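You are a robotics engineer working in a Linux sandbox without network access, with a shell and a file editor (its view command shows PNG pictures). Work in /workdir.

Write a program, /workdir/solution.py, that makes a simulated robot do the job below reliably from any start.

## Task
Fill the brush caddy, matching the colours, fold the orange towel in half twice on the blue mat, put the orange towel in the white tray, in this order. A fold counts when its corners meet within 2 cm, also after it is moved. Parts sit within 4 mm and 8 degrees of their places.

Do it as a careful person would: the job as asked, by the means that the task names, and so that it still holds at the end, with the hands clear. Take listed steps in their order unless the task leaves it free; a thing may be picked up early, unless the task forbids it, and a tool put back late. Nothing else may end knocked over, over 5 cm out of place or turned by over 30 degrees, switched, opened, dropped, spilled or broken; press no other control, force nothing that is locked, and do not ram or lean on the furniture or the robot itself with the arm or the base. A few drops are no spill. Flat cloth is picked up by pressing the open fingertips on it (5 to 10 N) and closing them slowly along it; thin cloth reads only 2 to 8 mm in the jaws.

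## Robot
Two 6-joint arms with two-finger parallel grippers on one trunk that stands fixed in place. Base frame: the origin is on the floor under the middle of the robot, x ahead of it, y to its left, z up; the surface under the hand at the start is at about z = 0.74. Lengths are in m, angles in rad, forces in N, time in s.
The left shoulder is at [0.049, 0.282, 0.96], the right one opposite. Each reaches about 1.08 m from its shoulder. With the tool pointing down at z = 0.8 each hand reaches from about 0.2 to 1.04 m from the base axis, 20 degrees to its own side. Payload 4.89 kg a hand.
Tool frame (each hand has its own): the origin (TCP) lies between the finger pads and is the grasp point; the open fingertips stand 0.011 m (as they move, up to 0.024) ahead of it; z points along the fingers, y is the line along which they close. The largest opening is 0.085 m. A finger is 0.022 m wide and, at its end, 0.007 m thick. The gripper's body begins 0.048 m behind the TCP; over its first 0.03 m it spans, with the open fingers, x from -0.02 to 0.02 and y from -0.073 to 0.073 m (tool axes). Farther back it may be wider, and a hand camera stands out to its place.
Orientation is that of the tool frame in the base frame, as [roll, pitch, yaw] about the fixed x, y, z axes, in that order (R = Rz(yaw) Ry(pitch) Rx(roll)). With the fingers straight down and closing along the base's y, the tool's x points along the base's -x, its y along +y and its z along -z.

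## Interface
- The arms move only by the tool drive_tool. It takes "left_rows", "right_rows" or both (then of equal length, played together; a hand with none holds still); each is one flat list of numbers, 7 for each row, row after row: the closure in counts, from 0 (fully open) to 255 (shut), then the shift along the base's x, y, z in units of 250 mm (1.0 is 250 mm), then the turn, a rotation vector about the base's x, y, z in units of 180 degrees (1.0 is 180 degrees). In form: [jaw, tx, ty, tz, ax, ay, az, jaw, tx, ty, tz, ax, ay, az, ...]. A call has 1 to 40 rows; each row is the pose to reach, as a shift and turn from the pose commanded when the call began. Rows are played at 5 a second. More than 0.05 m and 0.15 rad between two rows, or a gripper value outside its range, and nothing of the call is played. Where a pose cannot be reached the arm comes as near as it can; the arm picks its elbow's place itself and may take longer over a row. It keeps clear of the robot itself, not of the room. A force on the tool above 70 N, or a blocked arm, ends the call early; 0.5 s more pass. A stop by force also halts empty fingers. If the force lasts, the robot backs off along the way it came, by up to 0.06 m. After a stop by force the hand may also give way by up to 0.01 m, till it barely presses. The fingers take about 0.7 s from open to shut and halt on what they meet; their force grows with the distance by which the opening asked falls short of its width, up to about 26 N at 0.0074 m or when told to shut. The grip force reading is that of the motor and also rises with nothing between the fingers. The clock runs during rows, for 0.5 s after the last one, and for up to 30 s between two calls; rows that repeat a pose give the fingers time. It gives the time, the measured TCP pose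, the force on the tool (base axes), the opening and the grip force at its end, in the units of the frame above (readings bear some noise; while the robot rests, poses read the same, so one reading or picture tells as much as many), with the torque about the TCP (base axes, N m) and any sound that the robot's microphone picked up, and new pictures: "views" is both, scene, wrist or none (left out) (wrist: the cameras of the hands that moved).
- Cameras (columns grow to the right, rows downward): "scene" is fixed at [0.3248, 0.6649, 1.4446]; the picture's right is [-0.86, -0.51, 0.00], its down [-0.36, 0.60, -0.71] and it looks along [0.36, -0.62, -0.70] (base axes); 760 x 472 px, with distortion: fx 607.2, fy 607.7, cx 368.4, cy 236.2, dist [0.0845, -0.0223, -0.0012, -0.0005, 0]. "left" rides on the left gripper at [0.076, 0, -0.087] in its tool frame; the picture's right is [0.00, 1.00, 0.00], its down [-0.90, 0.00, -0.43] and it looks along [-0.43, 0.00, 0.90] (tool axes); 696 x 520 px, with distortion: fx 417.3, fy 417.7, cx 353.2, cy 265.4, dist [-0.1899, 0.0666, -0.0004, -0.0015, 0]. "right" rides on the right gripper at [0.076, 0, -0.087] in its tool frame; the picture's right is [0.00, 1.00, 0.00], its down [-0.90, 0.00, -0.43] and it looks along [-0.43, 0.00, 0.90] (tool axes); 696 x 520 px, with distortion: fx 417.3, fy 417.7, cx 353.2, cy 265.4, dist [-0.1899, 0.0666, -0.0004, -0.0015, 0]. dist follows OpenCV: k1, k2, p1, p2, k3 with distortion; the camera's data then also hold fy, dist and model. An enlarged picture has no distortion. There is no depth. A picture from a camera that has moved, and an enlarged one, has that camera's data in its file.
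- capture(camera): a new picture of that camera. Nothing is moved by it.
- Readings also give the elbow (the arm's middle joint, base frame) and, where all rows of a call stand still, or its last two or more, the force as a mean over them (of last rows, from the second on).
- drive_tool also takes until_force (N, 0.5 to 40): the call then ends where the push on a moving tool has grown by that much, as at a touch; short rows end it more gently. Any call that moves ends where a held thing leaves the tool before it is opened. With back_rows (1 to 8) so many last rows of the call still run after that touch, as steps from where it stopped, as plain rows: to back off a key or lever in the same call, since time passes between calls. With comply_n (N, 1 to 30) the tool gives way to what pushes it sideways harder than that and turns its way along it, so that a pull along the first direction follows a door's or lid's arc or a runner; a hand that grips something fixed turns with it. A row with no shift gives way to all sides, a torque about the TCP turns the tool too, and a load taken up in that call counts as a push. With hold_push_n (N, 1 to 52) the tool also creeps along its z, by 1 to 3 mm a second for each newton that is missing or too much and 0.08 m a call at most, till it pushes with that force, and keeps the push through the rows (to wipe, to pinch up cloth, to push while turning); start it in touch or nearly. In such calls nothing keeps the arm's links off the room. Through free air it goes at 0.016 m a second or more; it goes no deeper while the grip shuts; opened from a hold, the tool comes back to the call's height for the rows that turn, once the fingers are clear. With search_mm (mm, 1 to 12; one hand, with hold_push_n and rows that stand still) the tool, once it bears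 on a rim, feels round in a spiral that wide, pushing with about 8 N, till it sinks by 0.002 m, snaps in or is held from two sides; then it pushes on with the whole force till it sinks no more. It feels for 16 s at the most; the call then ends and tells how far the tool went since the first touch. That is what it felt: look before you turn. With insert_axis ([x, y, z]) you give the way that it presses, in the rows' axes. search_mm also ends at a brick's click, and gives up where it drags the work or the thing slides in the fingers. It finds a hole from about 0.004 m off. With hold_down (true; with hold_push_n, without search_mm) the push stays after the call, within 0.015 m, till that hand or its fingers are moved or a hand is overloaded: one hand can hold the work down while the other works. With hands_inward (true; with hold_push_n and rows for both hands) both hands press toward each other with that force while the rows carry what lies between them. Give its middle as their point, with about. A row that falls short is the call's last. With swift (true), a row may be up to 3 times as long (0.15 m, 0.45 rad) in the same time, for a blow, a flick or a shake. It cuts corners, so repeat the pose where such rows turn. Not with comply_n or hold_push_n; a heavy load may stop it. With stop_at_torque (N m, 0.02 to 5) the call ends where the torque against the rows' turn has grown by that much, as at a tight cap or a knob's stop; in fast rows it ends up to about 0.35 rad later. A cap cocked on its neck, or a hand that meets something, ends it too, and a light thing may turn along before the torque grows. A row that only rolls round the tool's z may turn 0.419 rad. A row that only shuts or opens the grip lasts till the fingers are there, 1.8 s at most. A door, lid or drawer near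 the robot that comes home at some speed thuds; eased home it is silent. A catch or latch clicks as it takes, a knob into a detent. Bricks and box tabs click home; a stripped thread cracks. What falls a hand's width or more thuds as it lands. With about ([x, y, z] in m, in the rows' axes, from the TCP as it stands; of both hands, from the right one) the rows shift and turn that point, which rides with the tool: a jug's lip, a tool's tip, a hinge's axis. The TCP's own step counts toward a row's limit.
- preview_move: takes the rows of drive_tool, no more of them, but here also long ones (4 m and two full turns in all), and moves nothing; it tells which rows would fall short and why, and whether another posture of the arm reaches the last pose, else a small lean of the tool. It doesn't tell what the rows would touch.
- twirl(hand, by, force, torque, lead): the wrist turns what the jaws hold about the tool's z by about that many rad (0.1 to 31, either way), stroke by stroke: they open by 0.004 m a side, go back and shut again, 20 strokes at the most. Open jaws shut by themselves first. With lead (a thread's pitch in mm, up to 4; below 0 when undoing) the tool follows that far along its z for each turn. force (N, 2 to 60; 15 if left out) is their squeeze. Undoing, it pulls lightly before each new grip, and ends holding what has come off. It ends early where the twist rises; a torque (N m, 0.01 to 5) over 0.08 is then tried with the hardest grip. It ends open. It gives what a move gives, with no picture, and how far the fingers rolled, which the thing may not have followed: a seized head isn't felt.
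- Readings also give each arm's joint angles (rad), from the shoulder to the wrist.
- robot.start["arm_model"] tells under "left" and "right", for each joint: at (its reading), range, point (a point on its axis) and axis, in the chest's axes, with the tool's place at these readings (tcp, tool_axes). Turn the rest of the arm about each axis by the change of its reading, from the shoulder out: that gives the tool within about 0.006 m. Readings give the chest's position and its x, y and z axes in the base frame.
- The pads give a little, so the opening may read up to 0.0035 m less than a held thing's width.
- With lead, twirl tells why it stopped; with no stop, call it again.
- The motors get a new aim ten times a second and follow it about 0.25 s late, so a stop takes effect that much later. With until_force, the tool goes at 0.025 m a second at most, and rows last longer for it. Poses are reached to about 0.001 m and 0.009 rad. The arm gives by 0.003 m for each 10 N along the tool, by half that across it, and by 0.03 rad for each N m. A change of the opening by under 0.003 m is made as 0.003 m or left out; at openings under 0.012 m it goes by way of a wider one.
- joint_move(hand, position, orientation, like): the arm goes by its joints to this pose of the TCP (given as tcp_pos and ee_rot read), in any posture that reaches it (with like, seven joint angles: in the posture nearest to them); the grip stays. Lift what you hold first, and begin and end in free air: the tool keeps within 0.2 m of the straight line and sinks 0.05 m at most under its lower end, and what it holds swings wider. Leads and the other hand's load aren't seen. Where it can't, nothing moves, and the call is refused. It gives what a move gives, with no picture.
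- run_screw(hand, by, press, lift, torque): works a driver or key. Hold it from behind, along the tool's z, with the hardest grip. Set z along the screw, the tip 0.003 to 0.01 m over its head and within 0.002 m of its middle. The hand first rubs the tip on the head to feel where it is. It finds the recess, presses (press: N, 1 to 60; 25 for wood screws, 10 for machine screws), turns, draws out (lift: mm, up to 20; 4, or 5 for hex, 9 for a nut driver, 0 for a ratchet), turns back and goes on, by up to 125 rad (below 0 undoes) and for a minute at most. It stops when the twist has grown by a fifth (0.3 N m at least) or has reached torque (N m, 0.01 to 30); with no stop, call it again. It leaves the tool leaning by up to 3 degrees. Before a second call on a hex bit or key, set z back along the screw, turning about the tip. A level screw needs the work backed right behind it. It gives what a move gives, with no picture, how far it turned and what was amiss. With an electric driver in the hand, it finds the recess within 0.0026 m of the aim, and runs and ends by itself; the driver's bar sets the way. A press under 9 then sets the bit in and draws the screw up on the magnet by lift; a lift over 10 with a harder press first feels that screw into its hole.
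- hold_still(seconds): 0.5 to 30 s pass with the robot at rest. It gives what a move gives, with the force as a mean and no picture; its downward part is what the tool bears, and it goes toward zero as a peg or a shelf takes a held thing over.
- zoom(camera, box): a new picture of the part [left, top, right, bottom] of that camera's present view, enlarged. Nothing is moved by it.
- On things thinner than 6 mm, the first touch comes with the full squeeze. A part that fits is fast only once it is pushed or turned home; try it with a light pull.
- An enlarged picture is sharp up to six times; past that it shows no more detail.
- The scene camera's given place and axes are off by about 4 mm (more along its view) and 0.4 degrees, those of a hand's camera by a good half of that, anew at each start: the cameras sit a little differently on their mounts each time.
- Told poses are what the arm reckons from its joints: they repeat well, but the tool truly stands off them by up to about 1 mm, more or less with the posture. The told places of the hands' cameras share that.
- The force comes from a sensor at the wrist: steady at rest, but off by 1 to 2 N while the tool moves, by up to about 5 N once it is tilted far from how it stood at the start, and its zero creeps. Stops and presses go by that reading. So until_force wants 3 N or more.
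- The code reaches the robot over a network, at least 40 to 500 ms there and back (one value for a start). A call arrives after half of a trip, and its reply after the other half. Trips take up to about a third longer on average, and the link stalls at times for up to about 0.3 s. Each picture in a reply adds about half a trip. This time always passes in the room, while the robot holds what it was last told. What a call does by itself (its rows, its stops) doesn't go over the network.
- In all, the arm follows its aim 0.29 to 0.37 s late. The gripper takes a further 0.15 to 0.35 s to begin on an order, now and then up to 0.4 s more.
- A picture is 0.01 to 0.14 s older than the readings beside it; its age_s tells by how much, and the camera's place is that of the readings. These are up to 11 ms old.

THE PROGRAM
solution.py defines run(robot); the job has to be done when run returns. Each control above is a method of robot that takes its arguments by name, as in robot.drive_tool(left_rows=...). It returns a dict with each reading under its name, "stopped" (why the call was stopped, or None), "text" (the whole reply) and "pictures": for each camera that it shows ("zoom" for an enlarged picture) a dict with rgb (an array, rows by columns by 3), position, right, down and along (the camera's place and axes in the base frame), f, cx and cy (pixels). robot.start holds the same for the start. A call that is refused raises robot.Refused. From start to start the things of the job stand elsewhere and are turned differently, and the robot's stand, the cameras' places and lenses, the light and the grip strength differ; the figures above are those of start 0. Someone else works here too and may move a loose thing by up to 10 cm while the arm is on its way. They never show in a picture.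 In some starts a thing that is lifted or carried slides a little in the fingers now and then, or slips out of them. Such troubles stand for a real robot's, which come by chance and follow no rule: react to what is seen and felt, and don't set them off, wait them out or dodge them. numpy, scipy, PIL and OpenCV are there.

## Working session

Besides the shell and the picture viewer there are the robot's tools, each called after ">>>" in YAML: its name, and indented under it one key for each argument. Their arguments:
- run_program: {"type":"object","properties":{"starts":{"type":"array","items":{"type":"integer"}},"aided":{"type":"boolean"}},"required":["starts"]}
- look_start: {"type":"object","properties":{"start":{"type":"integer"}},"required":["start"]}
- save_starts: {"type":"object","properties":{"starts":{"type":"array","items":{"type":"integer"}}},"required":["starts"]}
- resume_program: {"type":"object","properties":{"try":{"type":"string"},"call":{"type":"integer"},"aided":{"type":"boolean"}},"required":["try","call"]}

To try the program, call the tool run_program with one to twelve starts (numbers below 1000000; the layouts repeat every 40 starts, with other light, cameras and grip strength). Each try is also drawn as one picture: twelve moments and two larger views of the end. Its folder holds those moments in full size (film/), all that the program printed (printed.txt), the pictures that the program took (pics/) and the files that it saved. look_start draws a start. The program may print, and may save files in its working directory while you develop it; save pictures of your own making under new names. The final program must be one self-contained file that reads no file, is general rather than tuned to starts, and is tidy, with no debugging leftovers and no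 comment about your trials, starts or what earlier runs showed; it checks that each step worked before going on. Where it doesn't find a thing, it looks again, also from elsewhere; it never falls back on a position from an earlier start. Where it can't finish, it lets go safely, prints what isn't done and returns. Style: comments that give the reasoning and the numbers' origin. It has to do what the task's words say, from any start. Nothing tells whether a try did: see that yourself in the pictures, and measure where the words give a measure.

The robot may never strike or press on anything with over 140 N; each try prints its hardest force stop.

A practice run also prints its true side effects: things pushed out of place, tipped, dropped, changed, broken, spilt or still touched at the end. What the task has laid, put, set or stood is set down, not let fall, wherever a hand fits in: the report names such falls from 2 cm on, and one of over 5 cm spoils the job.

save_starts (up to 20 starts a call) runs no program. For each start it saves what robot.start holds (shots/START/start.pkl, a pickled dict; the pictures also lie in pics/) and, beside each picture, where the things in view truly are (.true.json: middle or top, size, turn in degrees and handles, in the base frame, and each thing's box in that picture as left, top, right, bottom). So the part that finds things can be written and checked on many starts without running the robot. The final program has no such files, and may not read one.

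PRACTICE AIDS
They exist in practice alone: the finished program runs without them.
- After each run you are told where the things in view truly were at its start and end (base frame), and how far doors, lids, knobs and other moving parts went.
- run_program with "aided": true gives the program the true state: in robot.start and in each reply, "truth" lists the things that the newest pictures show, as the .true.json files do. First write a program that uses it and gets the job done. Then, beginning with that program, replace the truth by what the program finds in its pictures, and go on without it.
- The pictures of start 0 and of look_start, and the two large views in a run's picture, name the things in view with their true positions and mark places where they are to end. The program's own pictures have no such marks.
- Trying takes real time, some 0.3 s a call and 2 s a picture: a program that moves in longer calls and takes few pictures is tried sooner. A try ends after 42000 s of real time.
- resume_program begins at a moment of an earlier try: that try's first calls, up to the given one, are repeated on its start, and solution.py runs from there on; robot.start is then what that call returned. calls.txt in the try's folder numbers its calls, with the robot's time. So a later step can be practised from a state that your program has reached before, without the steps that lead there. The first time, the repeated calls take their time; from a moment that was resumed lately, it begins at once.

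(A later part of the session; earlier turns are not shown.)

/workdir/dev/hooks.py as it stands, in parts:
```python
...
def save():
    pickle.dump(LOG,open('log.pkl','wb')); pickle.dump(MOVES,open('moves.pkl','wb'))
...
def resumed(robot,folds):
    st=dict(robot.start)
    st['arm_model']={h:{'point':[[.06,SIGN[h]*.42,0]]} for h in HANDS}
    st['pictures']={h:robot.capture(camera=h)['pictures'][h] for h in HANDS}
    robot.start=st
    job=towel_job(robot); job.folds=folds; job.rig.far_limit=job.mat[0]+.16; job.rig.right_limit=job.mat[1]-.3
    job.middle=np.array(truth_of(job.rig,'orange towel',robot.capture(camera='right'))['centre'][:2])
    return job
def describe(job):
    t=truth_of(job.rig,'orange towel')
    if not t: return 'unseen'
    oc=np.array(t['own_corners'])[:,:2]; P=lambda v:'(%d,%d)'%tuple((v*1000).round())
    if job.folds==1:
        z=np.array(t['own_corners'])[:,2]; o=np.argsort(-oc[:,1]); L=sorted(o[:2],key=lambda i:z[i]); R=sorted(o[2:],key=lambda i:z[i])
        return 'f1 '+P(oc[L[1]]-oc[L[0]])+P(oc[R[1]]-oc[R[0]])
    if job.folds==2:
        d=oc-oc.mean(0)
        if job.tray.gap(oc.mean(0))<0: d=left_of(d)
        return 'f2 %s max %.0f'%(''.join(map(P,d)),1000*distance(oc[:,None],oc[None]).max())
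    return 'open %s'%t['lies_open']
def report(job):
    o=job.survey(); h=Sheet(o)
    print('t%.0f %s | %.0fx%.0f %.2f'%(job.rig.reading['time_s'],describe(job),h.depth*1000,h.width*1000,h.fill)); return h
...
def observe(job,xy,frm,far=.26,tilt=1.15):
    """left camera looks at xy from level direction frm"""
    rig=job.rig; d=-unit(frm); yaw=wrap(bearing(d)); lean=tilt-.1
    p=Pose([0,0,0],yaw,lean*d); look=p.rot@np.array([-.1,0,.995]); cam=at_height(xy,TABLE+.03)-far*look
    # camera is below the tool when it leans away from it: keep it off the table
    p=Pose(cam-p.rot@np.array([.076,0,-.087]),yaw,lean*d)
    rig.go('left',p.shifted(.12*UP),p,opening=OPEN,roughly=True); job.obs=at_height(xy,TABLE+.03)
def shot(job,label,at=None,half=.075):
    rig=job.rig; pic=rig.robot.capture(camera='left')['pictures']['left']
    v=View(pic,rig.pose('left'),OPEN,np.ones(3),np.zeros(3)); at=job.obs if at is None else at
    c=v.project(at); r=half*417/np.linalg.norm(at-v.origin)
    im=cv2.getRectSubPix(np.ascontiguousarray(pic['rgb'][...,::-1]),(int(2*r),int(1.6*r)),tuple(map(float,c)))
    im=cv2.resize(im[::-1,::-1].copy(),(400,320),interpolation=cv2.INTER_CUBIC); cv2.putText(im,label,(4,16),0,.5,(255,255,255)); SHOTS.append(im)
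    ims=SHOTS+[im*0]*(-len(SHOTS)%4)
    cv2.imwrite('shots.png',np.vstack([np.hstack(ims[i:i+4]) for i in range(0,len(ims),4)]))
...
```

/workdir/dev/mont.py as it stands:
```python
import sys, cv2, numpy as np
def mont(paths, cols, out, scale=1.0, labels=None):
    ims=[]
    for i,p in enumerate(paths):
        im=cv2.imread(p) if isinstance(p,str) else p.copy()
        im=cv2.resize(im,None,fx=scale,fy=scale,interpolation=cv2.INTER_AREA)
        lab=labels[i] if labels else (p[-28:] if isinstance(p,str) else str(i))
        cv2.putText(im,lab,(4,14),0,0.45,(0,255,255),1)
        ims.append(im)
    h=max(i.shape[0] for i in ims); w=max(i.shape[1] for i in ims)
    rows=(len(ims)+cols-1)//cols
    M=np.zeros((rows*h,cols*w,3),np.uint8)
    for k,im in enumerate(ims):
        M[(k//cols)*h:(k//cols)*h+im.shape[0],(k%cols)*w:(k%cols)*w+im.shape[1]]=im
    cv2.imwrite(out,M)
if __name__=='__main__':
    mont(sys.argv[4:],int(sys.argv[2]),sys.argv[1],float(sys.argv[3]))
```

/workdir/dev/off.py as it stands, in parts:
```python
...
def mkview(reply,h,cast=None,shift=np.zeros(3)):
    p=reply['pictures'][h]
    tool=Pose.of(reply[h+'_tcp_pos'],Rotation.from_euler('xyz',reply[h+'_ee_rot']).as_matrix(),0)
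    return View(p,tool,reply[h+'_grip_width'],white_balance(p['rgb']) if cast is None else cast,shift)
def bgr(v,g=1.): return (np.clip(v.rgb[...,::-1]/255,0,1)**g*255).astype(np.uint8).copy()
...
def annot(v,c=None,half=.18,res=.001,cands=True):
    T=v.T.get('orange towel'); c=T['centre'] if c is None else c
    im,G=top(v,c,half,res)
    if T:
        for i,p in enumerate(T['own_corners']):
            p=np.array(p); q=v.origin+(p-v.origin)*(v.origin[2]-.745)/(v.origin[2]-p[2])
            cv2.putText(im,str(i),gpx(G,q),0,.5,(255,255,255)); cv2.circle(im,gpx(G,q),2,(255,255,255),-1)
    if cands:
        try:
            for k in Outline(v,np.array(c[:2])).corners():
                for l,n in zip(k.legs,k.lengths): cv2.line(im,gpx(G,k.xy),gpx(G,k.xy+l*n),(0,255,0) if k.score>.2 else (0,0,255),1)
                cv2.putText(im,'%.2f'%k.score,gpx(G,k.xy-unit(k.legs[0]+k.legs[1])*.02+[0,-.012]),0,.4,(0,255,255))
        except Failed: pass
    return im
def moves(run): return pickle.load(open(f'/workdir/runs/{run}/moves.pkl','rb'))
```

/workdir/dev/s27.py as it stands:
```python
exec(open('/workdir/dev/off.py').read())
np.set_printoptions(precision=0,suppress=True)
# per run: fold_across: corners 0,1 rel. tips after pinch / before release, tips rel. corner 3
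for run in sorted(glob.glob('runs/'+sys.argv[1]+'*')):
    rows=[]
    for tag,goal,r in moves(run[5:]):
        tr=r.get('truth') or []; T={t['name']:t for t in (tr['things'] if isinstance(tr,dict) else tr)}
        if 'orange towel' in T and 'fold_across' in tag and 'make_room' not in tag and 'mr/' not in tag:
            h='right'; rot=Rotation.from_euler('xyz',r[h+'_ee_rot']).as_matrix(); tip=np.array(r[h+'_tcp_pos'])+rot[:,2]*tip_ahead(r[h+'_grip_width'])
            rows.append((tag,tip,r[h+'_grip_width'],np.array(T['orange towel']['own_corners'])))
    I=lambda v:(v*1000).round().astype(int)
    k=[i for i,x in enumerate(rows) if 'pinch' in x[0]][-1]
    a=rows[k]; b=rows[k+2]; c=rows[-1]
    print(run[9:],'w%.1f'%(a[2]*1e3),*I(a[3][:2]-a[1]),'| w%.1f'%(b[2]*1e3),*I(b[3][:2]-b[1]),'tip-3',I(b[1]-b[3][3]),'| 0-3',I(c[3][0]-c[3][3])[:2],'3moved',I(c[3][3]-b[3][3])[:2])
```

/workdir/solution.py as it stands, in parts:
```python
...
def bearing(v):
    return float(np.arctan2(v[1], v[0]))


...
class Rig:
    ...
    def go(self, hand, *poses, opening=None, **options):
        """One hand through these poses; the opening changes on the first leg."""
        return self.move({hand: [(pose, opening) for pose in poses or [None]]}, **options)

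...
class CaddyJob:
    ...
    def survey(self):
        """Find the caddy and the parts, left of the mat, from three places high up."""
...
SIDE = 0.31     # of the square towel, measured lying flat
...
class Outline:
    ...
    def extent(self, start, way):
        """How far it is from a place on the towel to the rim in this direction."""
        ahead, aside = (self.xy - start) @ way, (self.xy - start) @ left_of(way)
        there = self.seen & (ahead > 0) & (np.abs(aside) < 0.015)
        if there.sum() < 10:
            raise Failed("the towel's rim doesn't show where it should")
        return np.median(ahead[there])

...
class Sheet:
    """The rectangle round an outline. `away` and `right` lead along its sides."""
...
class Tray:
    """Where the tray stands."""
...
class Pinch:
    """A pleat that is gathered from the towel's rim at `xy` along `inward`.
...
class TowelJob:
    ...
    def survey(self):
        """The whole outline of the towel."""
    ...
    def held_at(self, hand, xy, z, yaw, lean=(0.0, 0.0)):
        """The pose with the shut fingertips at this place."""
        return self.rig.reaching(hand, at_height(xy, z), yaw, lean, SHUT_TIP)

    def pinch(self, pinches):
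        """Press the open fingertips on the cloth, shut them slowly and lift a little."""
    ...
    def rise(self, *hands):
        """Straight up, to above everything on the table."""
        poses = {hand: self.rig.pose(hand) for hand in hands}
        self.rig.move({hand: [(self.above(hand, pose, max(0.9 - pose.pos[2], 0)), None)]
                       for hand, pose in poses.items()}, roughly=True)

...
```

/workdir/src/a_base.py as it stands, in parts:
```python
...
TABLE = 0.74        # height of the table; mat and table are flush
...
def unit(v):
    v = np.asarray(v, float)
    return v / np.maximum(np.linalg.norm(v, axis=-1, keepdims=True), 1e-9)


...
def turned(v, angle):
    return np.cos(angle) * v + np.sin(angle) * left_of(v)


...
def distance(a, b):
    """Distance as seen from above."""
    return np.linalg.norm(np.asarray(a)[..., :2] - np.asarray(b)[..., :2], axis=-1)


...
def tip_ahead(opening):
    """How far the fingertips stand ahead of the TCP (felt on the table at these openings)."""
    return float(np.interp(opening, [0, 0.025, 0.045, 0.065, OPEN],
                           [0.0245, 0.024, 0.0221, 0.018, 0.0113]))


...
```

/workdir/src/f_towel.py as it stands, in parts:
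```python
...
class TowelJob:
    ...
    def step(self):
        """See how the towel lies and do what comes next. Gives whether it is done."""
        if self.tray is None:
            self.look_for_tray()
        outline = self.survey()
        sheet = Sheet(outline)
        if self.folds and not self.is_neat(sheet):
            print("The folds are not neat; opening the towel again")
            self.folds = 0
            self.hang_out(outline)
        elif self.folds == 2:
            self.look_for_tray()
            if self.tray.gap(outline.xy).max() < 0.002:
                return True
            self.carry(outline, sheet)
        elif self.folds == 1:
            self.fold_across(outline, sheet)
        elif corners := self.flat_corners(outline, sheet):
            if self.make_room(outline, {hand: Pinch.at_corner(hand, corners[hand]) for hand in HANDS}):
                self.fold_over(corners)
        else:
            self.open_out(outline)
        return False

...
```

>>> run_program:
  starts: [43,44,45,47,50,51,52,53,54,55,56,58]
  aided: true

```text
start 43: the program ran to its end; ended at 341 s after 153 calls; force stops 0; side effects: none; picture: runs/046_start43/film.png
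truly, at the start (base frame, m): brush caddy middle [0.803, 0.147, 0.758], turned 131.0 degrees; red dauber brush middle [0.752, 0.34, 0.784], turned -99.0 degrees; green dauber brush middle [0.628, 0.179, 0.784], turned -55.0 degrees; yellow dauber brush middle [0.49, 0.174, 0.784], turned -149.0 degrees; black dauber brush middle [0.633, 0.401, 0.784], turned 138.0 degrees; teal bottle middle [0.548, 0.173, 0.79], turned 146.0 degrees; purple bottle middle [0.539, 0.237, 0.79], turned -153.0 degrees; orange towel middle [0.688, -0.132, 0.759], its own corners [[0.597, -0.069, 0.743], [0.626, -0.185, 0.743], [0.751, -0.257, 0.743], [0.637, -0.077, 0.782]], 29% lying open; blue mat top [0.695, -0.08, 0.74], turned 90.0 degrees; tray top [0.655, -0.43, 0.744], turned -90.0 degrees; white tray middle [0.655, -0.43, 0.755], turned -90.0 degrees
truly, at the end (base frame, m): brush caddy middle [0.802, 0.146, 0.758], turned 131.0 degrees; red dauber brush middle [0.861, 0.122, 0.792], turned -114.0 degrees; green dauber brush middle [0.823, 0.164, 0.792], turned -56.0 degrees; yellow dauber brush middle [0.786, 0.206, 0.792], turned -172.0 degrees; black dauber brush middle [0.78, 0.127, 0.792], turned 175.0 degrees; teal bottle middle [0.819, 0.085, 0.798], turned -170.0 degrees; purple bottle middle [0.744, 0.17, 0.798], turned -136.0 degrees; orange towel middle [0.655, -0.422, 0.756], its own corners [[0.581, -0.353, 0.771], [0.576, -0.345, 0.754], [0.576, -0.352, 0.749], [0.588, -0.352, 0.747]], 27% lying open; blue mat top [0.695, -0.08, 0.74], turned 90.0 degrees; tray top [0.655, -0.43, 0.744], turned -90.0 degrees; white tray middle [0.655, -0.43, 0.755], turned -90.0 degrees
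t199 open 0.29 156x239 0.75 | spread 1 2 t253 open 1.0 319x316 0.96 | t288 f1 (-7,-19)(1,0) | t309 f2 (3,4)(-4,-2)(1,-1)(0,-1) max 9 | t341 f2 (3,1)(-5,-4)(2,-4)(2,8) max 14 | Done: the caddy is filled and the folded towel lies in the tray.

start 44: the program ran to its end; ended at 371 s after 164 calls; force stops 0; side effects: none; picture: runs/046_start44/film.png
truly, at the start (base frame, m): brush caddy middle [0.892, 0.18, 0.758], turned -20.0 degrees; red dauber brush middle [0.756, 0.215, 0.784], turned -160.0 degrees; green dauber brush middle [0.618, 0.156, 0.784], turned -6.0 degrees; yellow dauber brush middle [0.723, 0.348, 0.784], turned -140.0 degrees; black dauber brush middle [0.544, 0.223, 0.784], turned 27.0 degrees; teal bottle middle [0.68, 0.15, 0.79], turned -64.0 degrees; purple bottle middle [0.555, 0.157, 0.79], turned -133.0 degrees; orange towel middle [0.819, -0.118, 0.76], its own corners [[0.731, -0.054, 0.743], [0.759, -0.169, 0.743], [0.885, -0.251, 0.743], [0.773, -0.044, 0.778]], 30% lying open; blue mat top [0.745, -0.08, 0.74], turned 90.0 degrees; tray top [0.705, -0.43, 0.744], turned -90.0 degrees; white tray middle [0.705, -0.43, 0.755], turned -90.0 degrees
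truly, at the end (base frame, m): brush caddy middle [0.892, 0.18, 0.758], turned -20.0 degrees; red dauber brush middle [0.829, 0.173, 0.792], turned -153.0 degrees; green dauber brush middle [0.883, 0.153, 0.792], turned 1.0 degrees; yellow dauber brush middle [0.934, 0.134, 0.792], turned -152.0 degrees; black dauber brush middle [0.901, 0.206, 0.792], turned 144.0 degrees; teal bottle middle [0.849, 0.226, 0.798], turned -108.0 degrees; purple bottle middle [0.955, 0.188, 0.798], turned -166.0 degrees; orange towel middle [0.697, -0.429, 0.756], its own corners [[0.639, -0.347, 0.768], [0.625, -0.35, 0.766], [0.624, -0.349, 0.751], [0.631, -0.353, 0.747]], 27% lying open; blue mat top [0.745, -0.08, 0.74], turned 90.0 degrees; tray top [0.705, -0.43, 0.744], turned -90.0 degrees; white tray middle [0.705, -0.43, 0.755], turned -90.0 degrees
t214 open 0.3 151x245 0.76 | slide [-0.02  0.03] t228 open 0.31 160x250 0.75 | spread 1 2 t279 open 1.0 316x316 0.98 | t314 f1 (0,-11)(2,7) | t335 f2 (0,10)(1,-1)(1,-2)(-1,-8) max 18 | t371 f2 (-3,9)(0,-5)(-1,-6)(3,1) max 15 | Done: the caddy is filled and the folded towel lies in the tray.

start 45: the program ran to its end; ended at 351 s after 151 calls; force stops 0; side effects: none; picture: runs/046_start45/film.png
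truly, at the start (base frame, m): brush caddy middle [0.619, 0.237, 0.758], turned 161.0 degrees; red dauber brush middle [0.337, 0.174, 0.784], turned 90.0 degrees; green dauber brush middle [0.332, 0.395, 0.784], turned 32.0 degrees; yellow dauber brush middle [0.317, 0.294, 0.784], turned -145.0 degrees; black dauber brush middle [0.37, 0.295, 0.784], turned 169.0 degrees; teal bottle middle [0.471, 0.207, 0.79], turned 152.0 degrees; purple bottle middle [0.48, 0.282, 0.79], turned 33.0 degrees; orange towel middle [0.509, -0.048, 0.759], its own corners [[0.408, 0.007, 0.743], [0.447, -0.106, 0.743], [0.57, -0.175, 0.743], [0.481, -0.026, 0.786]], 34% lying open; blue mat top [0.495, -0.08, 0.74], turned 90.0 degrees; tray top [0.455, -0.43, 0.744], turned -90.0 degrees; white tray middle [0.455, -0.43, 0.755], turned -90.0 degrees
truly, at the end (base frame, m): brush caddy middle [0.62, 0.236, 0.758], turned 161.0 degrees; red dauber brush middle [0.683, 0.243, 0.792], turned 116.0 degrees; green dauber brush middle [0.629, 0.262, 0.792], turned 26.0 degrees; yellow dauber brush middle [0.576, 0.28, 0.792], turned -140.0 degrees; black dauber brush middle [0.61, 0.209, 0.792], turned 83.0 degrees; teal bottle middle [0.662, 0.19, 0.798], turned -132.0 degrees; purple bottle middle [0.557, 0.227, 0.798], turned 76.0 degrees; orange towel middle [0.447, -0.431, 0.756], its own corners [[0.395, -0.345, 0.769], [0.381, -0.346, 0.755], [0.377, -0.351, 0.751], [0.385, -0.354, 0.747]], 27% lying open; blue mat top [0.495, -0.08, 0.74], turned 90.0 degrees; tray top [0.455, -0.43, 0.744], turned -90.0 degrees; white tray middle [0.455, -0.43, 0.755], turned -90.0 degrees
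t210 open 0.34 233x162 0.86 | spread 1 2 t263 open 1.0 316x315 0.97 | t298 f1 (-2,-14)(-1,3) | t319 f2 (-2,10)(-2,-2)(2,-3)(4,-5) max 16 | t351 f2 (-4,11)(-3,-4)(2,-8)(5,1) max 19 | Done: the caddy is filled and the folded towel lies in the tray.

start 47: the program ran to its end; ended at 366 s after 152 calls; force stops 0; side effects: none; picture: runs/046_start47/film.png
truly, at the start (base frame, m): brush caddy middle [0.658, 0.346, 0.758], turned 98.0 degrees; red dauber brush middle [0.688, 0.148, 0.784], turned -83.0 degrees; green dauber brush middle [0.503, 0.162, 0.784], turned 52.0 degrees; yellow dauber brush middle [0.51, 0.389, 0.784], turned 50.0 degrees; black dauber brush middle [0.595, 0.15, 0.784], turned -165.0 degrees; teal bottle middle [0.843, 0.237, 0.79], turned 169.0 degrees; purple bottle middle [0.496, 0.312, 0.79], turned 159.0 degrees; orange towel middle [0.76, -0.109, 0.759], its own corners [[0.7, -0.013, 0.743], [0.682, -0.13, 0.743], [0.77, -0.257, 0.743], [0.749, -0.024, 0.775]], 30% lying open; blue mat top [0.695, -0.08, 0.74], turned 90.0 degrees; tray top [0.655, -0.43, 0.744], turned -90.0 degrees; white tray middle [0.655, -0.43, 0.755], turned -90.0 degrees
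truly, at the end (base frame, m): brush caddy middle [0.655, 0.346, 0.758], turned 95.0 degrees; red dauber brush middle [0.688, 0.292, 0.792], turned -74.0 degrees; green dauber brush middle [0.683, 0.348, 0.792], turned 21.0 degrees; yellow dauber brush middle [0.678, 0.404, 0.792], turned 0.0 degrees; black dauber brush middle [0.626, 0.344, 0.792], turned -134.0 degrees; teal bottle middle [0.631, 0.287, 0.798], turned 141.0 degrees; purple bottle middle [0.622, 0.399, 0.798], turned -139.0 degrees; orange towel middle [0.656, -0.428, 0.756], its own corners [[0.591, -0.347, 0.769], [0.577, -0.351, 0.755], [0.58, -0.356, 0.75], [0.59, -0.356, 0.747]], 27% lying open; blue mat top [0.695, -0.08, 0.74], turned 90.0 degrees; tray top [0.655, -0.43, 0.744], turned -90.0 degrees; white tray middle [0.655, -0.43, 0.755], turned -90.0 degrees
t221 open 0.3 155x247 0.75 | spread 1 2 t275 open 1.0 317x314 0.98 | t310 f1 (1,-14)(2,0) | t333 f2 (-4,9)(0,-7)(4,-2)(2,-1) max 16 | t366 f2 (-5,7)(-1,-7)(4,-4)(4,6) max 15 | Done: the caddy is filled and the folded towel lies in the tray.

start 50: the program ran to its end; ended at 443 s after 173 calls; force stops 0; side effects: none; picture: runs/046_start50/film.png
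truly, at the start (base frame, m): brush caddy middle [0.806, 0.165, 0.758], turned -88.0 degrees; red dauber brush middle [0.526, 0.357, 0.784], turned -115.0 degrees; green dauber brush middle [0.599, 0.244, 0.784], turned -40.0 degrees; yellow dauber brush middle [0.514, 0.248, 0.784], turned 53.0 degrees; black dauber brush middle [0.656, 0.229, 0.784], turned 158.0 degrees; teal bottle middle [0.666, 0.163, 0.79], turned 86.0 degrees; purple bottle middle [0.635, 0.341, 0.79], turned 118.0 degrees; orange towel middle [0.68, -0.115, 0.759], its own corners [[0.598, -0.038, 0.743], [0.608, -0.155, 0.743], [0.703, -0.245, 0.743], [0.669, -0.1, 0.8]], 33% lying open; blue mat top [0.695, -0.08, 0.74], turned 90.0 degrees; tray top [0.655, -0.43, 0.744], turned -90.0 degrees; white tray middle [0.655, -0.43, 0.755], turned -90.0 degrees
truly, at the end (base frame, m): brush caddy middle [0.804, 0.165, 0.758], turned -88.0 degrees; red dauber brush middle [0.775, 0.22, 0.792], turned -124.0 degrees; green dauber brush middle [0.776, 0.164, 0.792], turned -88.0 degrees; yellow dauber brush middle [0.778, 0.109, 0.792], turned 35.0 degrees; black dauber brush middle [0.832, 0.166, 0.792], turned -180.0 degrees; teal bottle middle [0.83, 0.223, 0.798], turned 69.0 degrees; purple bottle middle [0.835, 0.111, 0.798], turned 76.0 degrees; orange towel middle [0.654, -0.427, 0.756], its own corners [[0.587, -0.348, 0.764], [0.575, -0.348, 0.751], [0.58, -0.351, 0.747], [0.601, -0.35, 0.747]], 27% lying open; blue mat top [0.695, -0.08, 0.74], turned 90.0 degrees; tray top [0.655, -0.43, 0.744], turned -90.0 degrees; white tray middle [0.655, -0.43, 0.755], turned -90.0 degrees
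stopped in row 6 (left hand): the held thing left the tool; the commanded pose is now the measured one; looking again
t289 open 0.33 224x166 0.84 | spread 1 2 t345 open 0.99 316x317 0.96 | t383 f1 (0,-15)(2,-2) | t408 f2 (-1,9)(0,-10)(1,-1)(-1,2) max 19 | t443 f2 (-1,1)(-1,-11)(2,-6)(1,15) max 26 | Done: the caddy is filled and the folded towel lies in the tray.

start 51: the program ran to its end; ended at 360 s after 160 calls; force stops 0; side effects: none; picture: runs/046_start51/film.png
truly, at the start (base frame, m): brush caddy middle [0.644, -0.057, 0.758], turned -92.0 degrees; red dauber brush middle [0.762, -0.047, 0.784], turned -76.0 degrees; green dauber brush middle [0.549, -0.017, 0.784], turned 162.0 degrees; yellow dauber brush middle [0.483, -0.036, 0.784], turned 123.0 degrees; black dauber brush middle [0.425, 0.015, 0.784], turned -81.0 degrees; teal bottle middle [0.48, -0.108, 0.79], turned 13.0 degrees; purple bottle middle [0.411, -0.113, 0.79], turned 130.0 degrees; orange towel middle [0.657, -0.364, 0.761], its own corners [[0.581, -0.29, 0.743], [0.593, -0.407, 0.743], [0.685, -0.491, 0.744], [0.615, -0.305, 0.784]], 27% lying open; blue mat top [0.595, -0.38, 0.74], turned 90.0 degrees; tray top [0.555, -0.73, 0.744], turned -90.0 degrees; white tray middle [0.555, -0.73, 0.755], turned -90.0 degrees
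truly, at the end (base frame, m): brush caddy middle [0.644, -0.057, 0.758], turned -92.0 degrees; red dauber brush middle [0.618, -0.001, 0.792], turned -80.0 degrees; green dauber brush middle [0.616, -0.057, 0.792], turned 118.0 degrees; yellow dauber brush middle [0.614, -0.113, 0.792], turned 103.0 degrees; black dauber brush middle [0.672, -0.058, 0.792], turned -41.0 degrees; teal bottle middle [0.673, -0.002, 0.798], turned 7.0 degrees; purple bottle middle [0.67, -0.115, 0.798], turned 140.0 degrees; orange towel middle [0.551, -0.727, 0.755], its own corners [[0.486, -0.653, 0.769], [0.474, -0.648, 0.755], [0.476, -0.65, 0.75], [0.483, -0.652, 0.747]], 27% lying open; blue mat top [0.595, -0.38, 0.74], turned 90.0 degrees; tray top [0.555, -0.73, 0.744], turned -90.0 degrees; white tray middle [0.555, -0.73, 0.755], turned -90.0 degrees
t197 open 0.27 152x223 0.76 | slide [-0.06  0.08] t212 open 0.3 164x233 0.74 | spread 1 2 t266 open 1.0 319x316 0.97 | t307 f1 (-7,-14)(-3,1) | t329 f2 (5,7)(-2,-4)(-3,-1)(1,-3) max 13 | t360 f2 (2,6)(-3,-6)(-1,-4)(1,3) max 13 | Done: the caddy is filled and the folded towel lies in the tray.

start 52: the program ran to its end; ended at 369 s after 153 calls; force stops 0; side effects: none; picture: runs/046_start52/film.png
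truly, at the start (base frame, m): brush caddy middle [0.769, 0.253, 0.758], turned 153.0 degrees; red dauber brush middle [0.497, 0.364, 0.784], turned -159.0 degrees; green dauber brush middle [0.638, 0.385, 0.784], turned -66.0 degrees; yellow dauber brush middle [0.528, 0.299, 0.784], turned 143.0 degrees; black dauber brush middle [0.561, 0.149, 0.784], turned -179.0 degrees; teal bottle middle [0.577, 0.217, 0.79], turned -94.0 degrees; purple bottle middle [0.497, 0.14, 0.79], turned 179.0 degrees; orange towel middle [0.793, -0.097, 0.76], its own corners [[0.764, 0.011, 0.743], [0.714, -0.09, 0.743], [0.74, -0.217, 0.744], [0.797, -0.035, 0.773]], 29% lying open; blue mat top [0.695, -0.08, 0.74], turned 90.0 degrees; tray top [0.655, -0.43, 0.744], turned -90.0 degrees; white tray middle [0.655, -0.43, 0.755], turned -90.0 degrees
truly, at the end (base frame, m): brush caddy middle [0.77, 0.256, 0.758], turned 152.0 degrees; red dauber brush middle [0.833, 0.254, 0.792], turned -147.0 degrees; green dauber brush middle [0.784, 0.281, 0.792], turned -74.0 degrees; yellow dauber brush middle [0.734, 0.308, 0.792], turned 146.0 degrees; black dauber brush middle [0.757, 0.231, 0.792], turned -153.0 degrees; teal bottle middle [0.805, 0.205, 0.798], turned -54.0 degrees; purple bottle middle [0.707, 0.258, 0.798], turned -133.0 degrees; orange towel middle [0.65, -0.431, 0.756], its own corners [[0.592, -0.348, 0.768], [0.579, -0.342, 0.75], [0.585, -0.353, 0.75], [0.594, -0.354, 0.747]], 28% lying open; blue mat top [0.695, -0.08, 0.74], turned 90.0 degrees; tray top [0.655, -0.43, 0.744], turned -90.0 degrees; white tray middle [0.655, -0.43, 0.755], turned -90.0 degrees
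t226 open 0.29 158x224 0.77 | spread 1 2 t278 open 0.96 316x317 0.95 | t313 f1 (-7,-10)(3,1) | t335 f2 (2,6)(-3,-7)(1,0)(-1,0) max 14 | t369 f2 (-1,5)(-7,-8)(4,-2)(5,7) max 19 | Done: the caddy is filled and the folded towel lies in the tray.

start 53: the program ran to its end; ended at 354 s after 151 calls; force stops 0; side effects: none; picture: runs/046_start53/film.png
truly, at the start (base frame, m): brush caddy middle [0.706, 0.104, 0.758], turned -137.0 degrees; red dauber brush middle [0.399, 0.042, 0.784], turned 170.0 degrees; green dauber brush middle [0.421, 0.101, 0.784], turned -76.0 degrees; yellow dauber brush middle [0.485, 0.267, 0.784], turned 8.0 degrees; black dauber brush middle [0.372, 0.194, 0.784], turned -10.0 degrees; teal bottle middle [0.562, 0.123, 0.79], turned -93.0 degrees; purple bottle middle [0.503, 0.157, 0.79], turned -21.0 degrees; orange towel middle [0.668, -0.162, 0.76], its own corners [[0.609, -0.073, 0.744], [0.593, -0.186, 0.743], [0.675, -0.294, 0.744], [0.639, -0.11, 0.785]], 30% lying open; blue mat top [0.595, -0.18, 0.74], turned 90.0 degrees; tray top [0.555, -0.53, 0.744], turned -90.0 degrees; white tray middle [0.555, -0.53, 0.755], turned -90.0 degrees
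truly, at the end (base frame, m): brush caddy middle [0.706, 0.103, 0.758], turned -137.0 degrees; red dauber brush middle [0.728, 0.162, 0.792], turned -135.0 degrees; green dauber brush middle [0.687, 0.123, 0.792], turned -14.0 degrees; yellow dauber brush middle [0.646, 0.084, 0.792], turned 49.0 degrees; black dauber brush middle [0.726, 0.083, 0.792], turned -18.0 degrees; teal bottle middle [0.765, 0.121, 0.798], turned -62.0 degrees; purple bottle middle [0.685, 0.044, 0.798], turned 7.0 degrees; orange towel middle [0.557, -0.53, 0.756], its own corners [[0.492, -0.447, 0.77], [0.478, -0.454, 0.753], [0.489, -0.457, 0.752], [0.492, -0.458, 0.747]], 27% lying open; blue mat top [0.595, -0.18, 0.74], turned 90.0 degrees; tray top [0.555, -0.53, 0.744], turned -90.0 degrees; white tray middle [0.555, -0.53, 0.755], turned -90.0 degrees
t209 open 0.3 157x220 0.84 | spread 1 2 t263 open 0.98 314x314 0.96 | t298 f1 (3,-14)(1,4) | t320 f2 (-5,5)(1,-8)(2,4)(2,0) max 14 | t354 f2 (-7,4)(0,-10)(3,1)(4,4) max 16 | Done: the caddy is filled and the folded towel lies in the tray.

start 54: the program ran to its end; ended at 382 s after 152 calls; force stops 0; side effects: none; picture: runs/046_start54/film.png
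truly, at the start (base frame, m): brush caddy middle [0.689, 0.17, 0.758], turned 97.0 degrees; red dauber brush middle [0.451, 0.156, 0.784], turned 14.0 degrees; green dauber brush middle [0.577, 0.287, 0.784], turned -4.0 degrees; yellow dauber brush middle [0.557, 0.193, 0.784], turned 18.0 degrees; black dauber brush middle [0.403, 0.266, 0.784], turned 76.0 degrees; teal bottle middle [0.44, 0.37, 0.79], turned 111.0 degrees; purple bottle middle [0.595, 0.382, 0.79], turned 110.0 degrees; orange towel middle [0.651, -0.128, 0.759], its own corners [[0.578, -0.051, 0.743], [0.584, -0.17, 0.743], [0.677, -0.272, 0.743], [0.619, -0.04, 0.773]], 29% lying open; blue mat top [0.595, -0.08, 0.74], turned 90.0 degrees; tray top [0.555, -0.43, 0.744], turned -90.0 degrees; white tray middle [0.555, -0.43, 0.755], turned -90.0 degrees
truly, at the end (base frame, m): brush caddy middle [0.689, 0.171, 0.758], turned 97.0 degrees; red dauber brush middle [0.724, 0.118, 0.792], turned 23.0 degrees; green dauber brush middle [0.718, 0.175, 0.792], turned -51.0 degrees; yellow dauber brush middle [0.711, 0.23, 0.792], turned -13.0 degrees; black dauber brush middle [0.661, 0.168, 0.792], turned 100.0 degrees; teal bottle middle [0.668, 0.112, 0.798], turned 79.0 degrees; purple bottle middle [0.655, 0.223, 0.798], turned 79.0 degrees; orange towel middle [0.555, -0.431, 0.755], its own corners [[0.491, -0.353, 0.771], [0.478, -0.353, 0.755], [0.483, -0.354, 0.75], [0.491, -0.356, 0.747]], 27% lying open; blue mat top [0.595, -0.08, 0.74], turned 90.0 degrees; tray top [0.555, -0.43, 0.744], turned -90.0 degrees; white tray middle [0.555, -0.43, 0.755], turned -90.0 degrees
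t225 open 0.29 156x238 0.76 | spread 1 2 t284 open 1.0 317x317 0.98 | t322 f1 (-4,-11)(0,1) | t347 f2 (2,8)(-1,-6)(-1,0)(-1,-1) max 14 | t381 f2 (-1,5)(-1,-8)(0,-3)(2,5) max 13 | Done: the caddy is filled and the folded towel lies in the tray.

start 55: the program ran to its end; ended at 349 s after 152 calls; force stops 0; side effects: none; picture: runs/046_start55/film.png
truly, at the start (base frame, m): brush caddy middle [0.671, 0.33, 0.758], turned 107.0 degrees; red dauber brush middle [0.544, 0.107, 0.784], turned -92.0 degrees; green dauber brush middle [0.565, 0.169, 0.784], turned -143.0 degrees; yellow dauber brush middle [0.454, 0.296, 0.784], turned -161.0 degrees; black dauber brush middle [0.51, 0.223, 0.784], turned -24.0 degrees; teal bottle middle [0.444, 0.194, 0.79], turned -174.0 degrees; purple bottle middle [0.661, 0.107, 0.79], turned -149.0 degrees; orange towel middle [0.73, -0.127, 0.76], its own corners [[0.662, -0.035, 0.743], [0.654, -0.153, 0.743], [0.748, -0.267, 0.743], [0.701, -0.095, 0.787]], 29% lying open; blue mat top [0.645, -0.13, 0.74], turned 90.0 degrees; tray top [0.605, -0.48, 0.744], turned -90.0 degrees; white tray middle [0.605, -0.48, 0.755], turned -90.0 degrees
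truly, at the end (base frame, m): brush caddy middle [0.668, 0.33, 0.758], turned 108.0 degrees; red dauber brush middle [0.713, 0.285, 0.792], turned -35.0 degrees; green dauber brush middle [0.695, 0.339, 0.792], turned -162.0 degrees; yellow dauber brush middle [0.678, 0.392, 0.792], turned 170.0 degrees; black dauber brush middle [0.641, 0.322, 0.792], turned 9.0 degrees; teal bottle middle [0.659, 0.268, 0.798], turned -168.0 degrees; purple bottle middle [0.624, 0.376, 0.798], turned -148.0 degrees; orange towel middle [0.604, -0.472, 0.756], its own corners [[0.531, -0.404, 0.77], [0.519, -0.398, 0.752], [0.526, -0.401, 0.75], [0.535, -0.4, 0.747]], 28% lying open; blue mat top [0.645, -0.13, 0.74], turned 90.0 degrees; tray top [0.605, -0.48, 0.744], turned -90.0 degrees; white tray middle [0.605, -0.48, 0.755], turned -90.0 degrees
t209 open 0.29 157x237 0.76 | spread 1 2 t262 open 0.99 317x317 0.97 | t295 f1 (-10,-17)(1,0) | t317 f2 (6,7)(-2,-7)(-2,-1)(-2,0) max 16 | t349 f2 (3,3)(-3,-9)(0,-2)(-1,7) max 16 | Done: the caddy is filled and the folded towel lies in the tray.

start 56: the program ran to its end; ended at 416 s after 192 calls; force stops 0; side effects: none; picture: runs/046_start56/film.png
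truly, at the start (base frame, m): brush caddy middle [0.829, 0.141, 0.758], turned -81.0 degrees; red dauber brush middle [0.624, 0.355, 0.784], turned 155.0 degrees; green dauber brush middle [0.711, 0.254, 0.784], turned 159.0 degrees; yellow dauber brush middle [0.697, 0.153, 0.784], turned 42.0 degrees; black dauber brush middle [0.68, 0.338, 0.784], turned -162.0 degrees; teal bottle middle [0.614, 0.223, 0.79], turned -31.0 degrees; purple bottle middle [0.568, 0.164, 0.79], turned -85.0 degrees; orange towel middle [0.845, -0.114, 0.759], its own corners [[0.796, -0.014, 0.743], [0.762, -0.122, 0.743], [0.825, -0.258, 0.743], [0.844, -0.036, 0.775]], 32% lying open; blue mat top [0.745, -0.08, 0.74], turned 90.0 degrees; tray top [0.705, -0.43, 0.744], turned -90.0 degrees; white tray middle [0.705, -0.43, 0.755], turned -90.0 degrees
truly, at the end (base frame, m): brush caddy middle [0.833, 0.144, 0.758], turned -81.0 degrees; red dauber brush middle [0.796, 0.196, 0.792], turned 143.0 degrees; green dauber brush middle [0.805, 0.139, 0.792], turned 116.0 degrees; yellow dauber brush middle [0.814, 0.085, 0.792], turned 5.0 degrees; black dauber brush middle [0.86, 0.147, 0.792], turned -150.0 degrees; teal bottle middle [0.852, 0.203, 0.798], turned -79.0 degrees; purple bottle middle [0.869, 0.092, 0.798], turned -94.0 degrees; orange towel middle [0.703, -0.425, 0.757], its own corners [[0.638, -0.343, 0.761], [0.623, -0.349, 0.75], [0.636, -0.351, 0.751], [0.639, -0.355, 0.747]], 27% lying open; blue mat top [0.745, -0.08, 0.74], turned 90.0 degrees; tray top [0.705, -0.43, 0.744], turned -90.0 degrees; white tray middle [0.705, -0.43, 0.755], turned -90.0 degrees
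t217 open 0.32 164x241 0.77 | spread 1 2 t269 open 0.98 316x316 0.96 | t302 f1 (1,-11)(-4,7) | t324 f2 (4,64)(1,-32)(-4,-14)(1,-20) max 96 | the fingers didn't get all plies of the towel; looking again
t343 f2 (17,75)(-3,-36)(-10,-19)(-4,-19) max 112 | the fingers didn't get all plies of the towel; looking again
t365 f2 (-7,5)(3,-9)(-1,3)(3,0) max 17 | the fingers didn't get all plies of the towel; looking again
t385 f2 (-7,6)(3,-11)(-2,1)(4,4) max 20 | t416 f2 (-6,4)(-1,-11)(2,2)(6,5) max 17 | Done: the caddy is filled and the folded towel lies in the tray.

start 58: the program ran to its end; ended at 453 s after 171 calls; force stops 0; side effects: none; picture: runs/046_start58/film.png
truly, at the start (base frame, m): brush caddy middle [0.551, 0.066, 0.758], turned -11.0 degrees; red dauber brush middle [0.253, 0.104, 0.784], turned -151.0 degrees; green dauber brush middle [0.349, -0.036, 0.784], turned 87.0 degrees; yellow dauber brush middle [0.509, -0.052, 0.784], turned 176.0 degrees; black dauber brush middle [0.273, 0.017, 0.784], turned 76.0 degrees; teal bottle middle [0.288, -0.065, 0.79], turned 22.0 degrees; purple bottle middle [0.392, 0.109, 0.79], turned 157.0 degrees; orange towel middle [0.511, -0.35, 0.761], its own corners [[0.439, -0.264, 0.743], [0.442, -0.385, 0.743], [0.545, -0.486, 0.743], [0.47, -0.297, 0.789]], 27% lying open; blue mat top [0.445, -0.33, 0.74], turned 90.0 degrees; tray top [0.405, -0.68, 0.744], turned -90.0 degrees; white tray middle [0.405, -0.68, 0.755], turned -90.0 degrees
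truly, at the end (base frame, m): brush caddy middle [0.551, 0.066, 0.758], turned -11.0 degrees; green dauber brush middle [0.546, 0.038, 0.792], turned 66.0 degrees; yellow dauber brush middle [0.602, 0.028, 0.792], turned -173.0 degrees; purple bottle middle [0.611, 0.084, 0.798], turned 146.0 degrees; orange towel middle [0.406, -0.674, 0.756], its own corners [[0.332, -0.601, 0.764], [0.324, -0.595, 0.747], [0.338, -0.602, 0.751], [0.344, -0.603, 0.747]], 26% lying open; tray top [0.405, -0.68, 0.744], turned -90.0 degrees; white tray middle [0.405, -0.68, 0.755], turned -90.0 degrees
t241 open 0.27 231x152 0.74 | spread 1 2 t302 open 1.0 318x316 0.97 | slide [ 0.02 -0.03] t322 open 0.98 318x317 0.94 | t362 f1 (-3,-11)(2,3) | t389 f2 (1,2)(0,-11)(1,6)(-1,3) max 17 | the fingers didn't get all plies of the towel; looking again
t415 f2 (-1,0)(-2,-11)(0,7)(1,5) max 18 | t452 f2 (1,-3)(-5,-11)(2,4)(3,9) max 22 | Done: the caddy is filled and the folded towel lies in the tray.
```

```bash
cd /workdir && cat > dev/s28.py <<'EOF'
exec(open('/workdir/dev/off.py').read())
# carry: corners rel. tips (tool-level frame: inward, left, up) after pinch and before release
for pat in sys.argv[1:]:
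  for run in sorted(glob.glob('runs/'+pat+'*')):
    rows=[]
    for tag,goal,r in moves(run[5:]):
        tr=r.get('truth') or []; T={t['name']:t for t in (tr['things'] if isinstance(tr,dict) else tr)}
        if 'orange towel' in T and 'carry' in tag and 'make_room' not in tag and 'mr/' not in tag:
            h='right'; rot=Rotation.from_euler('xyz',r[h+'_ee_rot']).as_matrix(); tip=np.array(r[h+'_tcp_pos'])+rot[:,2]*tip_ahead(r[h+'_grip_width'])
            oc=np.array(T['orange towel']['own_corners']); u=unit(rot[:2,1])
            rows.append((tag,tip,r[h+'_grip_width'],oc,-(oc-tip)@rot[:,2],u,r['time_s']))
    I=lambda v:(v*1000).round().astype(int)
    ks=[i for i,x in enumerate(rows) if 'pinch' in x[0]]
    if not ks: continue
    k=ks[-1]; a=rows[k]; b=rows[min(k+3,len(rows)-1)]; s=rows[k-4]; e=rows[-1]
    def fr(x):
        d=x[3][:,:2]-x[3][:,:2].mean(0); return np.stack([d@turned(x[5],-np.pi/4),d@turned(x[5],np.pi/4)],1)
    D=fr(e)-fr(s)
    print(run[5:].replace('start',''),'z%.1f'%(1e3*(rows[k-2][1][2]-TABLE)),'w%.1f'%(a[2]*1e3),I(a[4]),'w%.1f'%(b[2]*1e3),I(b[4]),'d',*['(%d,%d)'%tuple(I(x)) for x in D],'max %.0f'%(1e3*distance(e[3][:,None],e[3][None]).max()))
EOF
python3 dev/s28.py 045 046
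```

```text
045_0 z7.9 w10.1 [41  5  9  1] w9.5 [40  5 10  0] d (-1,1) (0,-2) (-1,-2) (1,4) max 17
045_1 z8.1 w10.3 [44 13  7  0] w9.9 [44 14  8  1] d (-2,0) (-1,-1) (0,-3) (2,4) max 14
045_2 z7.5 w10.3 [44 27  7  2] w9.9 [44 27  6  1] d (-2,-1) (0,0) (0,-4) (1,6) max 16
045_21 z7.7 w11.5 [41  2  5  1] w10.8 [41  3  6  0] d (-2,-5) (-1,0) (0,-2) (3,8) max 16
045_22 z7.6 w12.1 [46  7  7  1] w10.9 [46  8  8  0] d (0,-3) (-3,-3) (0,-3) (2,8) max 22
045_6 z6.7 w10.9 [44  5  9  3] w9.6 [44  5  9  1] d (0,-2) (-1,-2) (0,-2) (1,7) max 18
045_8 z7.7 w9.9 [43 15  9  1] w9.2 [43 15 10  2] d (-2,0) (-2,-1) (2,-4) (2,5) max 15
045_9 z7.9 w12.9 [49 10  6  1] w11.2 [48 10  6  1] d (-3,-1) (-3,-3) (1,0) (4,5) max 17
046_43 z6.9 w11.7 [46 11  7  2] w11.2 [46 12  8  1] d (0,-3) (-2,-2) (0,-3) (2,9) max 14
046_44 z7.4 w9.6 [43 44  6  0] w9.1 [43 45  6  0] d (-1,-1) (-1,-4) (-2,-4) (3,9) max 15
046_45 z7.3 w12.5 [43 12  7  2] w10.1 [44 13  8  0] d (-1,1) (-1,-1) (0,-5) (1,5) max 19
046_47 z7.6 w9.6 [43 13  7  1] w9.2 [42 14  9  0] d (-1,-2) (-1,-1) (0,-3) (2,6) max 15
046_50 z7.1 w9.6 [47  6  8  3] w9.2 [48  6  8  4] d (0,-8) (-2,-1) (0,-5) (2,13) max 26
046_51 z7.5 w11.5 [41 11  5  1] w10.8 [42 12  5  1] d (-2,-1) (-1,-2) (2,-3) (0,6) max 13
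046_52 z7.7 w10.7 [42  7  6  2] w10.1 [42  6  7  1] d (-3,-2) (-5,-2) (3,-3) (6,6) max 19
046_53 z7.5 w9.9 [45 10  8  1] w9.2 [44 10 10  0] d (-2,0) (-1,-2) (1,-3) (2,4) max 16
046_54 z7.3 w11.6 [43 17  7  2] w10.9 [42 18  7  0] d (-2,-3) (-1,-1) (1,-2) (2,7) max 13
046_55 z7.1 w10.4 [41 13 10  1] w9.6 [40 14 10  1] d (-3,-4) (0,-2) (2,-1) (1,7) max 16
046_56 z7.5 w9.5 [24  2  8  3] w8.7 [27  3  8  2] d (1,-1) (-6,-1) (3,1) (2,0) max 17
046_58 z7.1 w9.7 [46  2  7  2] w9.2 [46  1  7  2] d (1,-2) (-3,1) (1,-3) (1,5) max 22
```

```bash
cd /workdir && python3 dev/s27.py 046; grep " 31[34]\.[0-9] s" runs/046_start44/calls.txt;  grep " 36[12]\.[0-9] s" runs/046_start58/calls.txt; grep " 29[78]\.[0-9] s" runs/046_start53/calls.txt
cat > dev/x6.py <<'EOF'
def run(robot):
    job=resumed(robot,1); rig=job.rig; hand='right'; self=job
    job.tray=Tray(job.mat+[-.04,-.35],0)
    try:
        outline=job.survey(); sheet=Sheet(outline); print(describe(job))
        right, away, yaw = sheet.right, sheet.away, bearing(sheet.away)
        def on_end(outline, side):
            inside = sheet.centre + side * 0.09 * right
            inside = inside + (0.06 - outline.extent(inside, -away)) * away
            return inside + outline.extent(inside, side * right) * side * right
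        def over(xy, along, z, back=0.0):
            return self.held_at(hand, xy + along * right, TABLE + z, yaw, -back * right)
        start = on_end(outline, -1)
        self.pinch({hand: Pinch(start, right, yaw, plies=2)})
        rig.go(hand, over(start, 0.04, 0.045), over(start, 0.08, 0.1), over(start, 0.15, 0.125), speed=0.12, rest=1, views="wrist")
        end = on_end(self.outline(hand, sheet.centre), 1) - 0.002 * away - 0.009 * right
        rig.go(hand, over(end, -0.085, 0.09, 0.2),speed=.12)
        observe(job,end-.08*right-.06*away,-away-.5*right,far=.22,tilt=1.1)
        def sh(l): shot(job,l,half=.11)
        sh('a')
        rig.go(hand, over(end, -0.04, 0.04, 0.3), speed=0.12); sh('b')
        rig.go(hand, opening=0.04, rest=1); sh('open')
        rig.go(hand, over(end, -0.015, 0.045, 0.3), over(end, -0.015, 0.1, 0.3), speed=0.08); sh('off')
        self.rise(hand); self.rise('left'); job.folds=2; job.middle=sheet.centre+SIDE/4*right; report(job)
    finally: save()
EOF
cat src/*.py dev/hooks.py dev/x6.py > solution.py
```

```text
start43 w6.8 [-39  30   3] [-57   9  34] | w6.8 [-45  22  10] [-60 -19  27] tip-3 [60 46 36] | 0-3 [3 5] 3moved [0 0]
start44 w8.8 [-43  41   7] [-44  34  14] | w8.8 [-51  31  12] [-51  21  19] tip-3 [65 42 36] | 0-3 [ 1 18] 3moved [0 0]
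start45 w6.7 [-50  30  13] [-56  12  35] | w6.7 [-51  22  19] [-59 -17  29] tip-3 [56 48 38] | 0-3 [-6 15] 3moved [0 0]
start47 w8.1 [-48  28   2] [-48  26  12] | w7.8 [-55  20  10] [-51  16  21] tip-3 [57 47 35] | 0-3 [-6  9] 3moved [0 0]
start50 w6.9 [-50  22   4] [-53  25  17] | w6.9 [-54  16   6] [-57  12  24] tip-3 [58 46 36] | 0-3 [0 7] 3moved [-1  0]
start51 w9.6 [-38  31   7] [-50  24  25] | w10.1 [-44  21  14] [-54   4  29] tip-3 [58 44 38] | 0-3 [ 4 10] 3moved [0 0]
start52 w8.8 [-40  29   6] [-52  24  17] | w8.4 [-45  20  15] [-50  18  19] tip-3 [57 45 37] | 0-3 [3 6] 3moved [0 0]
start53 w6.4 [-57  30  -1] [-51  27  17] | w6.4 [-62  22  10] [-53  14  24] tip-3 [59 51 35] | 0-3 [-7  5] 3moved [ 0 -1]
start54 w8.5 [-42  31   7] [-51  27  17] | w8.2 [-49  23  12] [-54  16  22] tip-3 [59 46 36] | 0-3 [2 9] 3moved [0 0]
start55 w8.8 [-41  16   2] [-52  14  29] | w8.3 [-44  11   5] [-52   4  30] tip-3 [54 49 37] | 0-3 [8 7] 3moved [0 0]
start56 w8.0 [-44  26   2] [-50  30  20] | w7.2 [-37  35   3] [-55   9  27] tip-3 [58 49 37] | 0-3 [ 3 84] 3moved [0 0]
start58 w6.9 [-39  28   5] [-47  28  19] | w6.9 [-45  18  16] [-50  14  28] tip-3 [55 51 37] | 0-3 [ 2 -1] 3moved [0 0]
137 313.8 s drive_tool
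133 362.1 s drive_tool
126 298.1 s drive_tool
```

>>> resume_program:
  try: "046_start44"
  call: 137
  aided: true

```text
start 44: the program ran to its end; ended at 344 s after 25 calls; force stops 0; side effects: none; picture: runs/047_start44/film.png
truly, at the start (base frame, m): brush caddy middle [0.892, 0.18, 0.758], turned -20.0 degrees; red dauber brush middle [0.756, 0.215, 0.784], turned -160.0 degrees; green dauber brush middle [0.618, 0.156, 0.784], turned -6.0 degrees; yellow dauber brush middle [0.723, 0.348, 0.784], turned -140.0 degrees; black dauber brush middle [0.544, 0.223, 0.784], turned 27.0 degrees; teal bottle middle [0.68, 0.15, 0.79], turned -64.0 degrees; purple bottle middle [0.555, 0.157, 0.79], turned -133.0 degrees; orange towel middle [0.819, -0.118, 0.76], its own corners [[0.731, -0.054, 0.743], [0.759, -0.169, 0.743], [0.885, -0.251, 0.743], [0.773, -0.044, 0.778]], 30% lying open; blue mat top [0.745, -0.08, 0.74], turned 90.0 degrees; tray top [0.705, -0.43, 0.744], turned -90.0 degrees; white tray middle [0.705, -0.43, 0.755], turned -90.0 degrees
truly, at the end (base frame, m): brush caddy middle [0.892, 0.18, 0.758], turned -20.0 degrees; red dauber brush middle [0.829, 0.173, 0.792], turned -153.0 degrees; green dauber brush middle [0.883, 0.153, 0.792], turned 1.0 degrees; yellow dauber brush middle [0.934, 0.134, 0.792], turned -152.0 degrees; black dauber brush middle [0.901, 0.206, 0.792], turned 144.0 degrees; teal bottle middle [0.849, 0.226, 0.798], turned -108.0 degrees; purple bottle middle [0.955, 0.188, 0.798], turned -166.0 degrees; orange towel middle [0.656, -0.138, 0.753], its own corners [[0.566, -0.194, 0.759], [0.569, -0.209, 0.754], [0.574, -0.19, 0.748], [0.572, -0.196, 0.743]], 27% lying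 open; blue mat top [0.745, -0.08, 0.74], turned 90.0 degrees; tray top [0.705, -0.43, 0.744], turned -90.0 degrees; white tray middle [0.705, -0.43, 0.755], turned -90.0 degrees
f1 (0,-11)(2,7)
t344 f2 (-4,3)(-1,-12)(4,7)(2,1) max 20 | 160x163 0.94
```

>>> resume_program:
  try: "046_start53"
  call: 126
  aided: true

```text
start 53: the program ran to its end; ended at 330 s after 25 calls; force stops 0; side effects: none; picture: runs/048_start53/film.png
truly, at the start (base frame, m): brush caddy middle [0.706, 0.104, 0.758], turned -137.0 degrees; red dauber brush middle [0.399, 0.042, 0.784], turned 170.0 degrees; green dauber brush middle [0.421, 0.101, 0.784], turned -76.0 degrees; yellow dauber brush middle [0.485, 0.267, 0.784], turned 8.0 degrees; black dauber brush middle [0.372, 0.194, 0.784], turned -10.0 degrees; teal bottle middle [0.562, 0.123, 0.79], turned -93.0 degrees; purple bottle middle [0.503, 0.157, 0.79], turned -21.0 degrees; orange towel middle [0.668, -0.162, 0.76], its own corners [[0.609, -0.073, 0.744], [0.593, -0.186, 0.743], [0.675, -0.294, 0.744], [0.639, -0.11, 0.785]], 30% lying open; blue mat top [0.595, -0.18, 0.74], turned 90.0 degrees; tray top [0.555, -0.53, 0.744], turned -90.0 degrees; white tray middle [0.555, -0.53, 0.755], turned -90.0 degrees
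truly, at the end (base frame, m): brush caddy middle [0.706, 0.103, 0.758], turned -137.0 degrees; red dauber brush middle [0.728, 0.162, 0.792], turned -135.0 degrees; green dauber brush middle [0.687, 0.123, 0.792], turned -14.0 degrees; yellow dauber brush middle [0.646, 0.084, 0.792], turned 49.0 degrees; black dauber brush middle [0.726, 0.083, 0.792], turned -18.0 degrees; teal bottle middle [0.765, 0.121, 0.798], turned -62.0 degrees; purple bottle middle [0.685, 0.044, 0.798], turned 7.0 degrees; orange towel middle [0.495, -0.254, 0.752], its own corners [[0.417, -0.321, 0.762], [0.423, -0.334, 0.748], [0.421, -0.321, 0.748], [0.421, -0.325, 0.743]], 27% lying open; blue mat top [0.595, -0.18, 0.74], turned 90.0 degrees; tray top [0.555, -0.53, 0.744], turned -90.0 degrees; white tray middle [0.555, -0.53, 0.755], turned -90.0 degrees
f1 (3,-14)(1,4)
t330 f2 (-4,4)(3,-9)(1,4)(1,0) max 14 | 155x161 0.96
```

```bash
cd /workdir && python3 -c "
import cv2,numpy as np
cv2.imwrite('view/a.png',np.vstack([cv2.imread(f'runs/{r}/shots.png') for r in ('047_start44','048_start53')]))"
```

```text
(no output)
```

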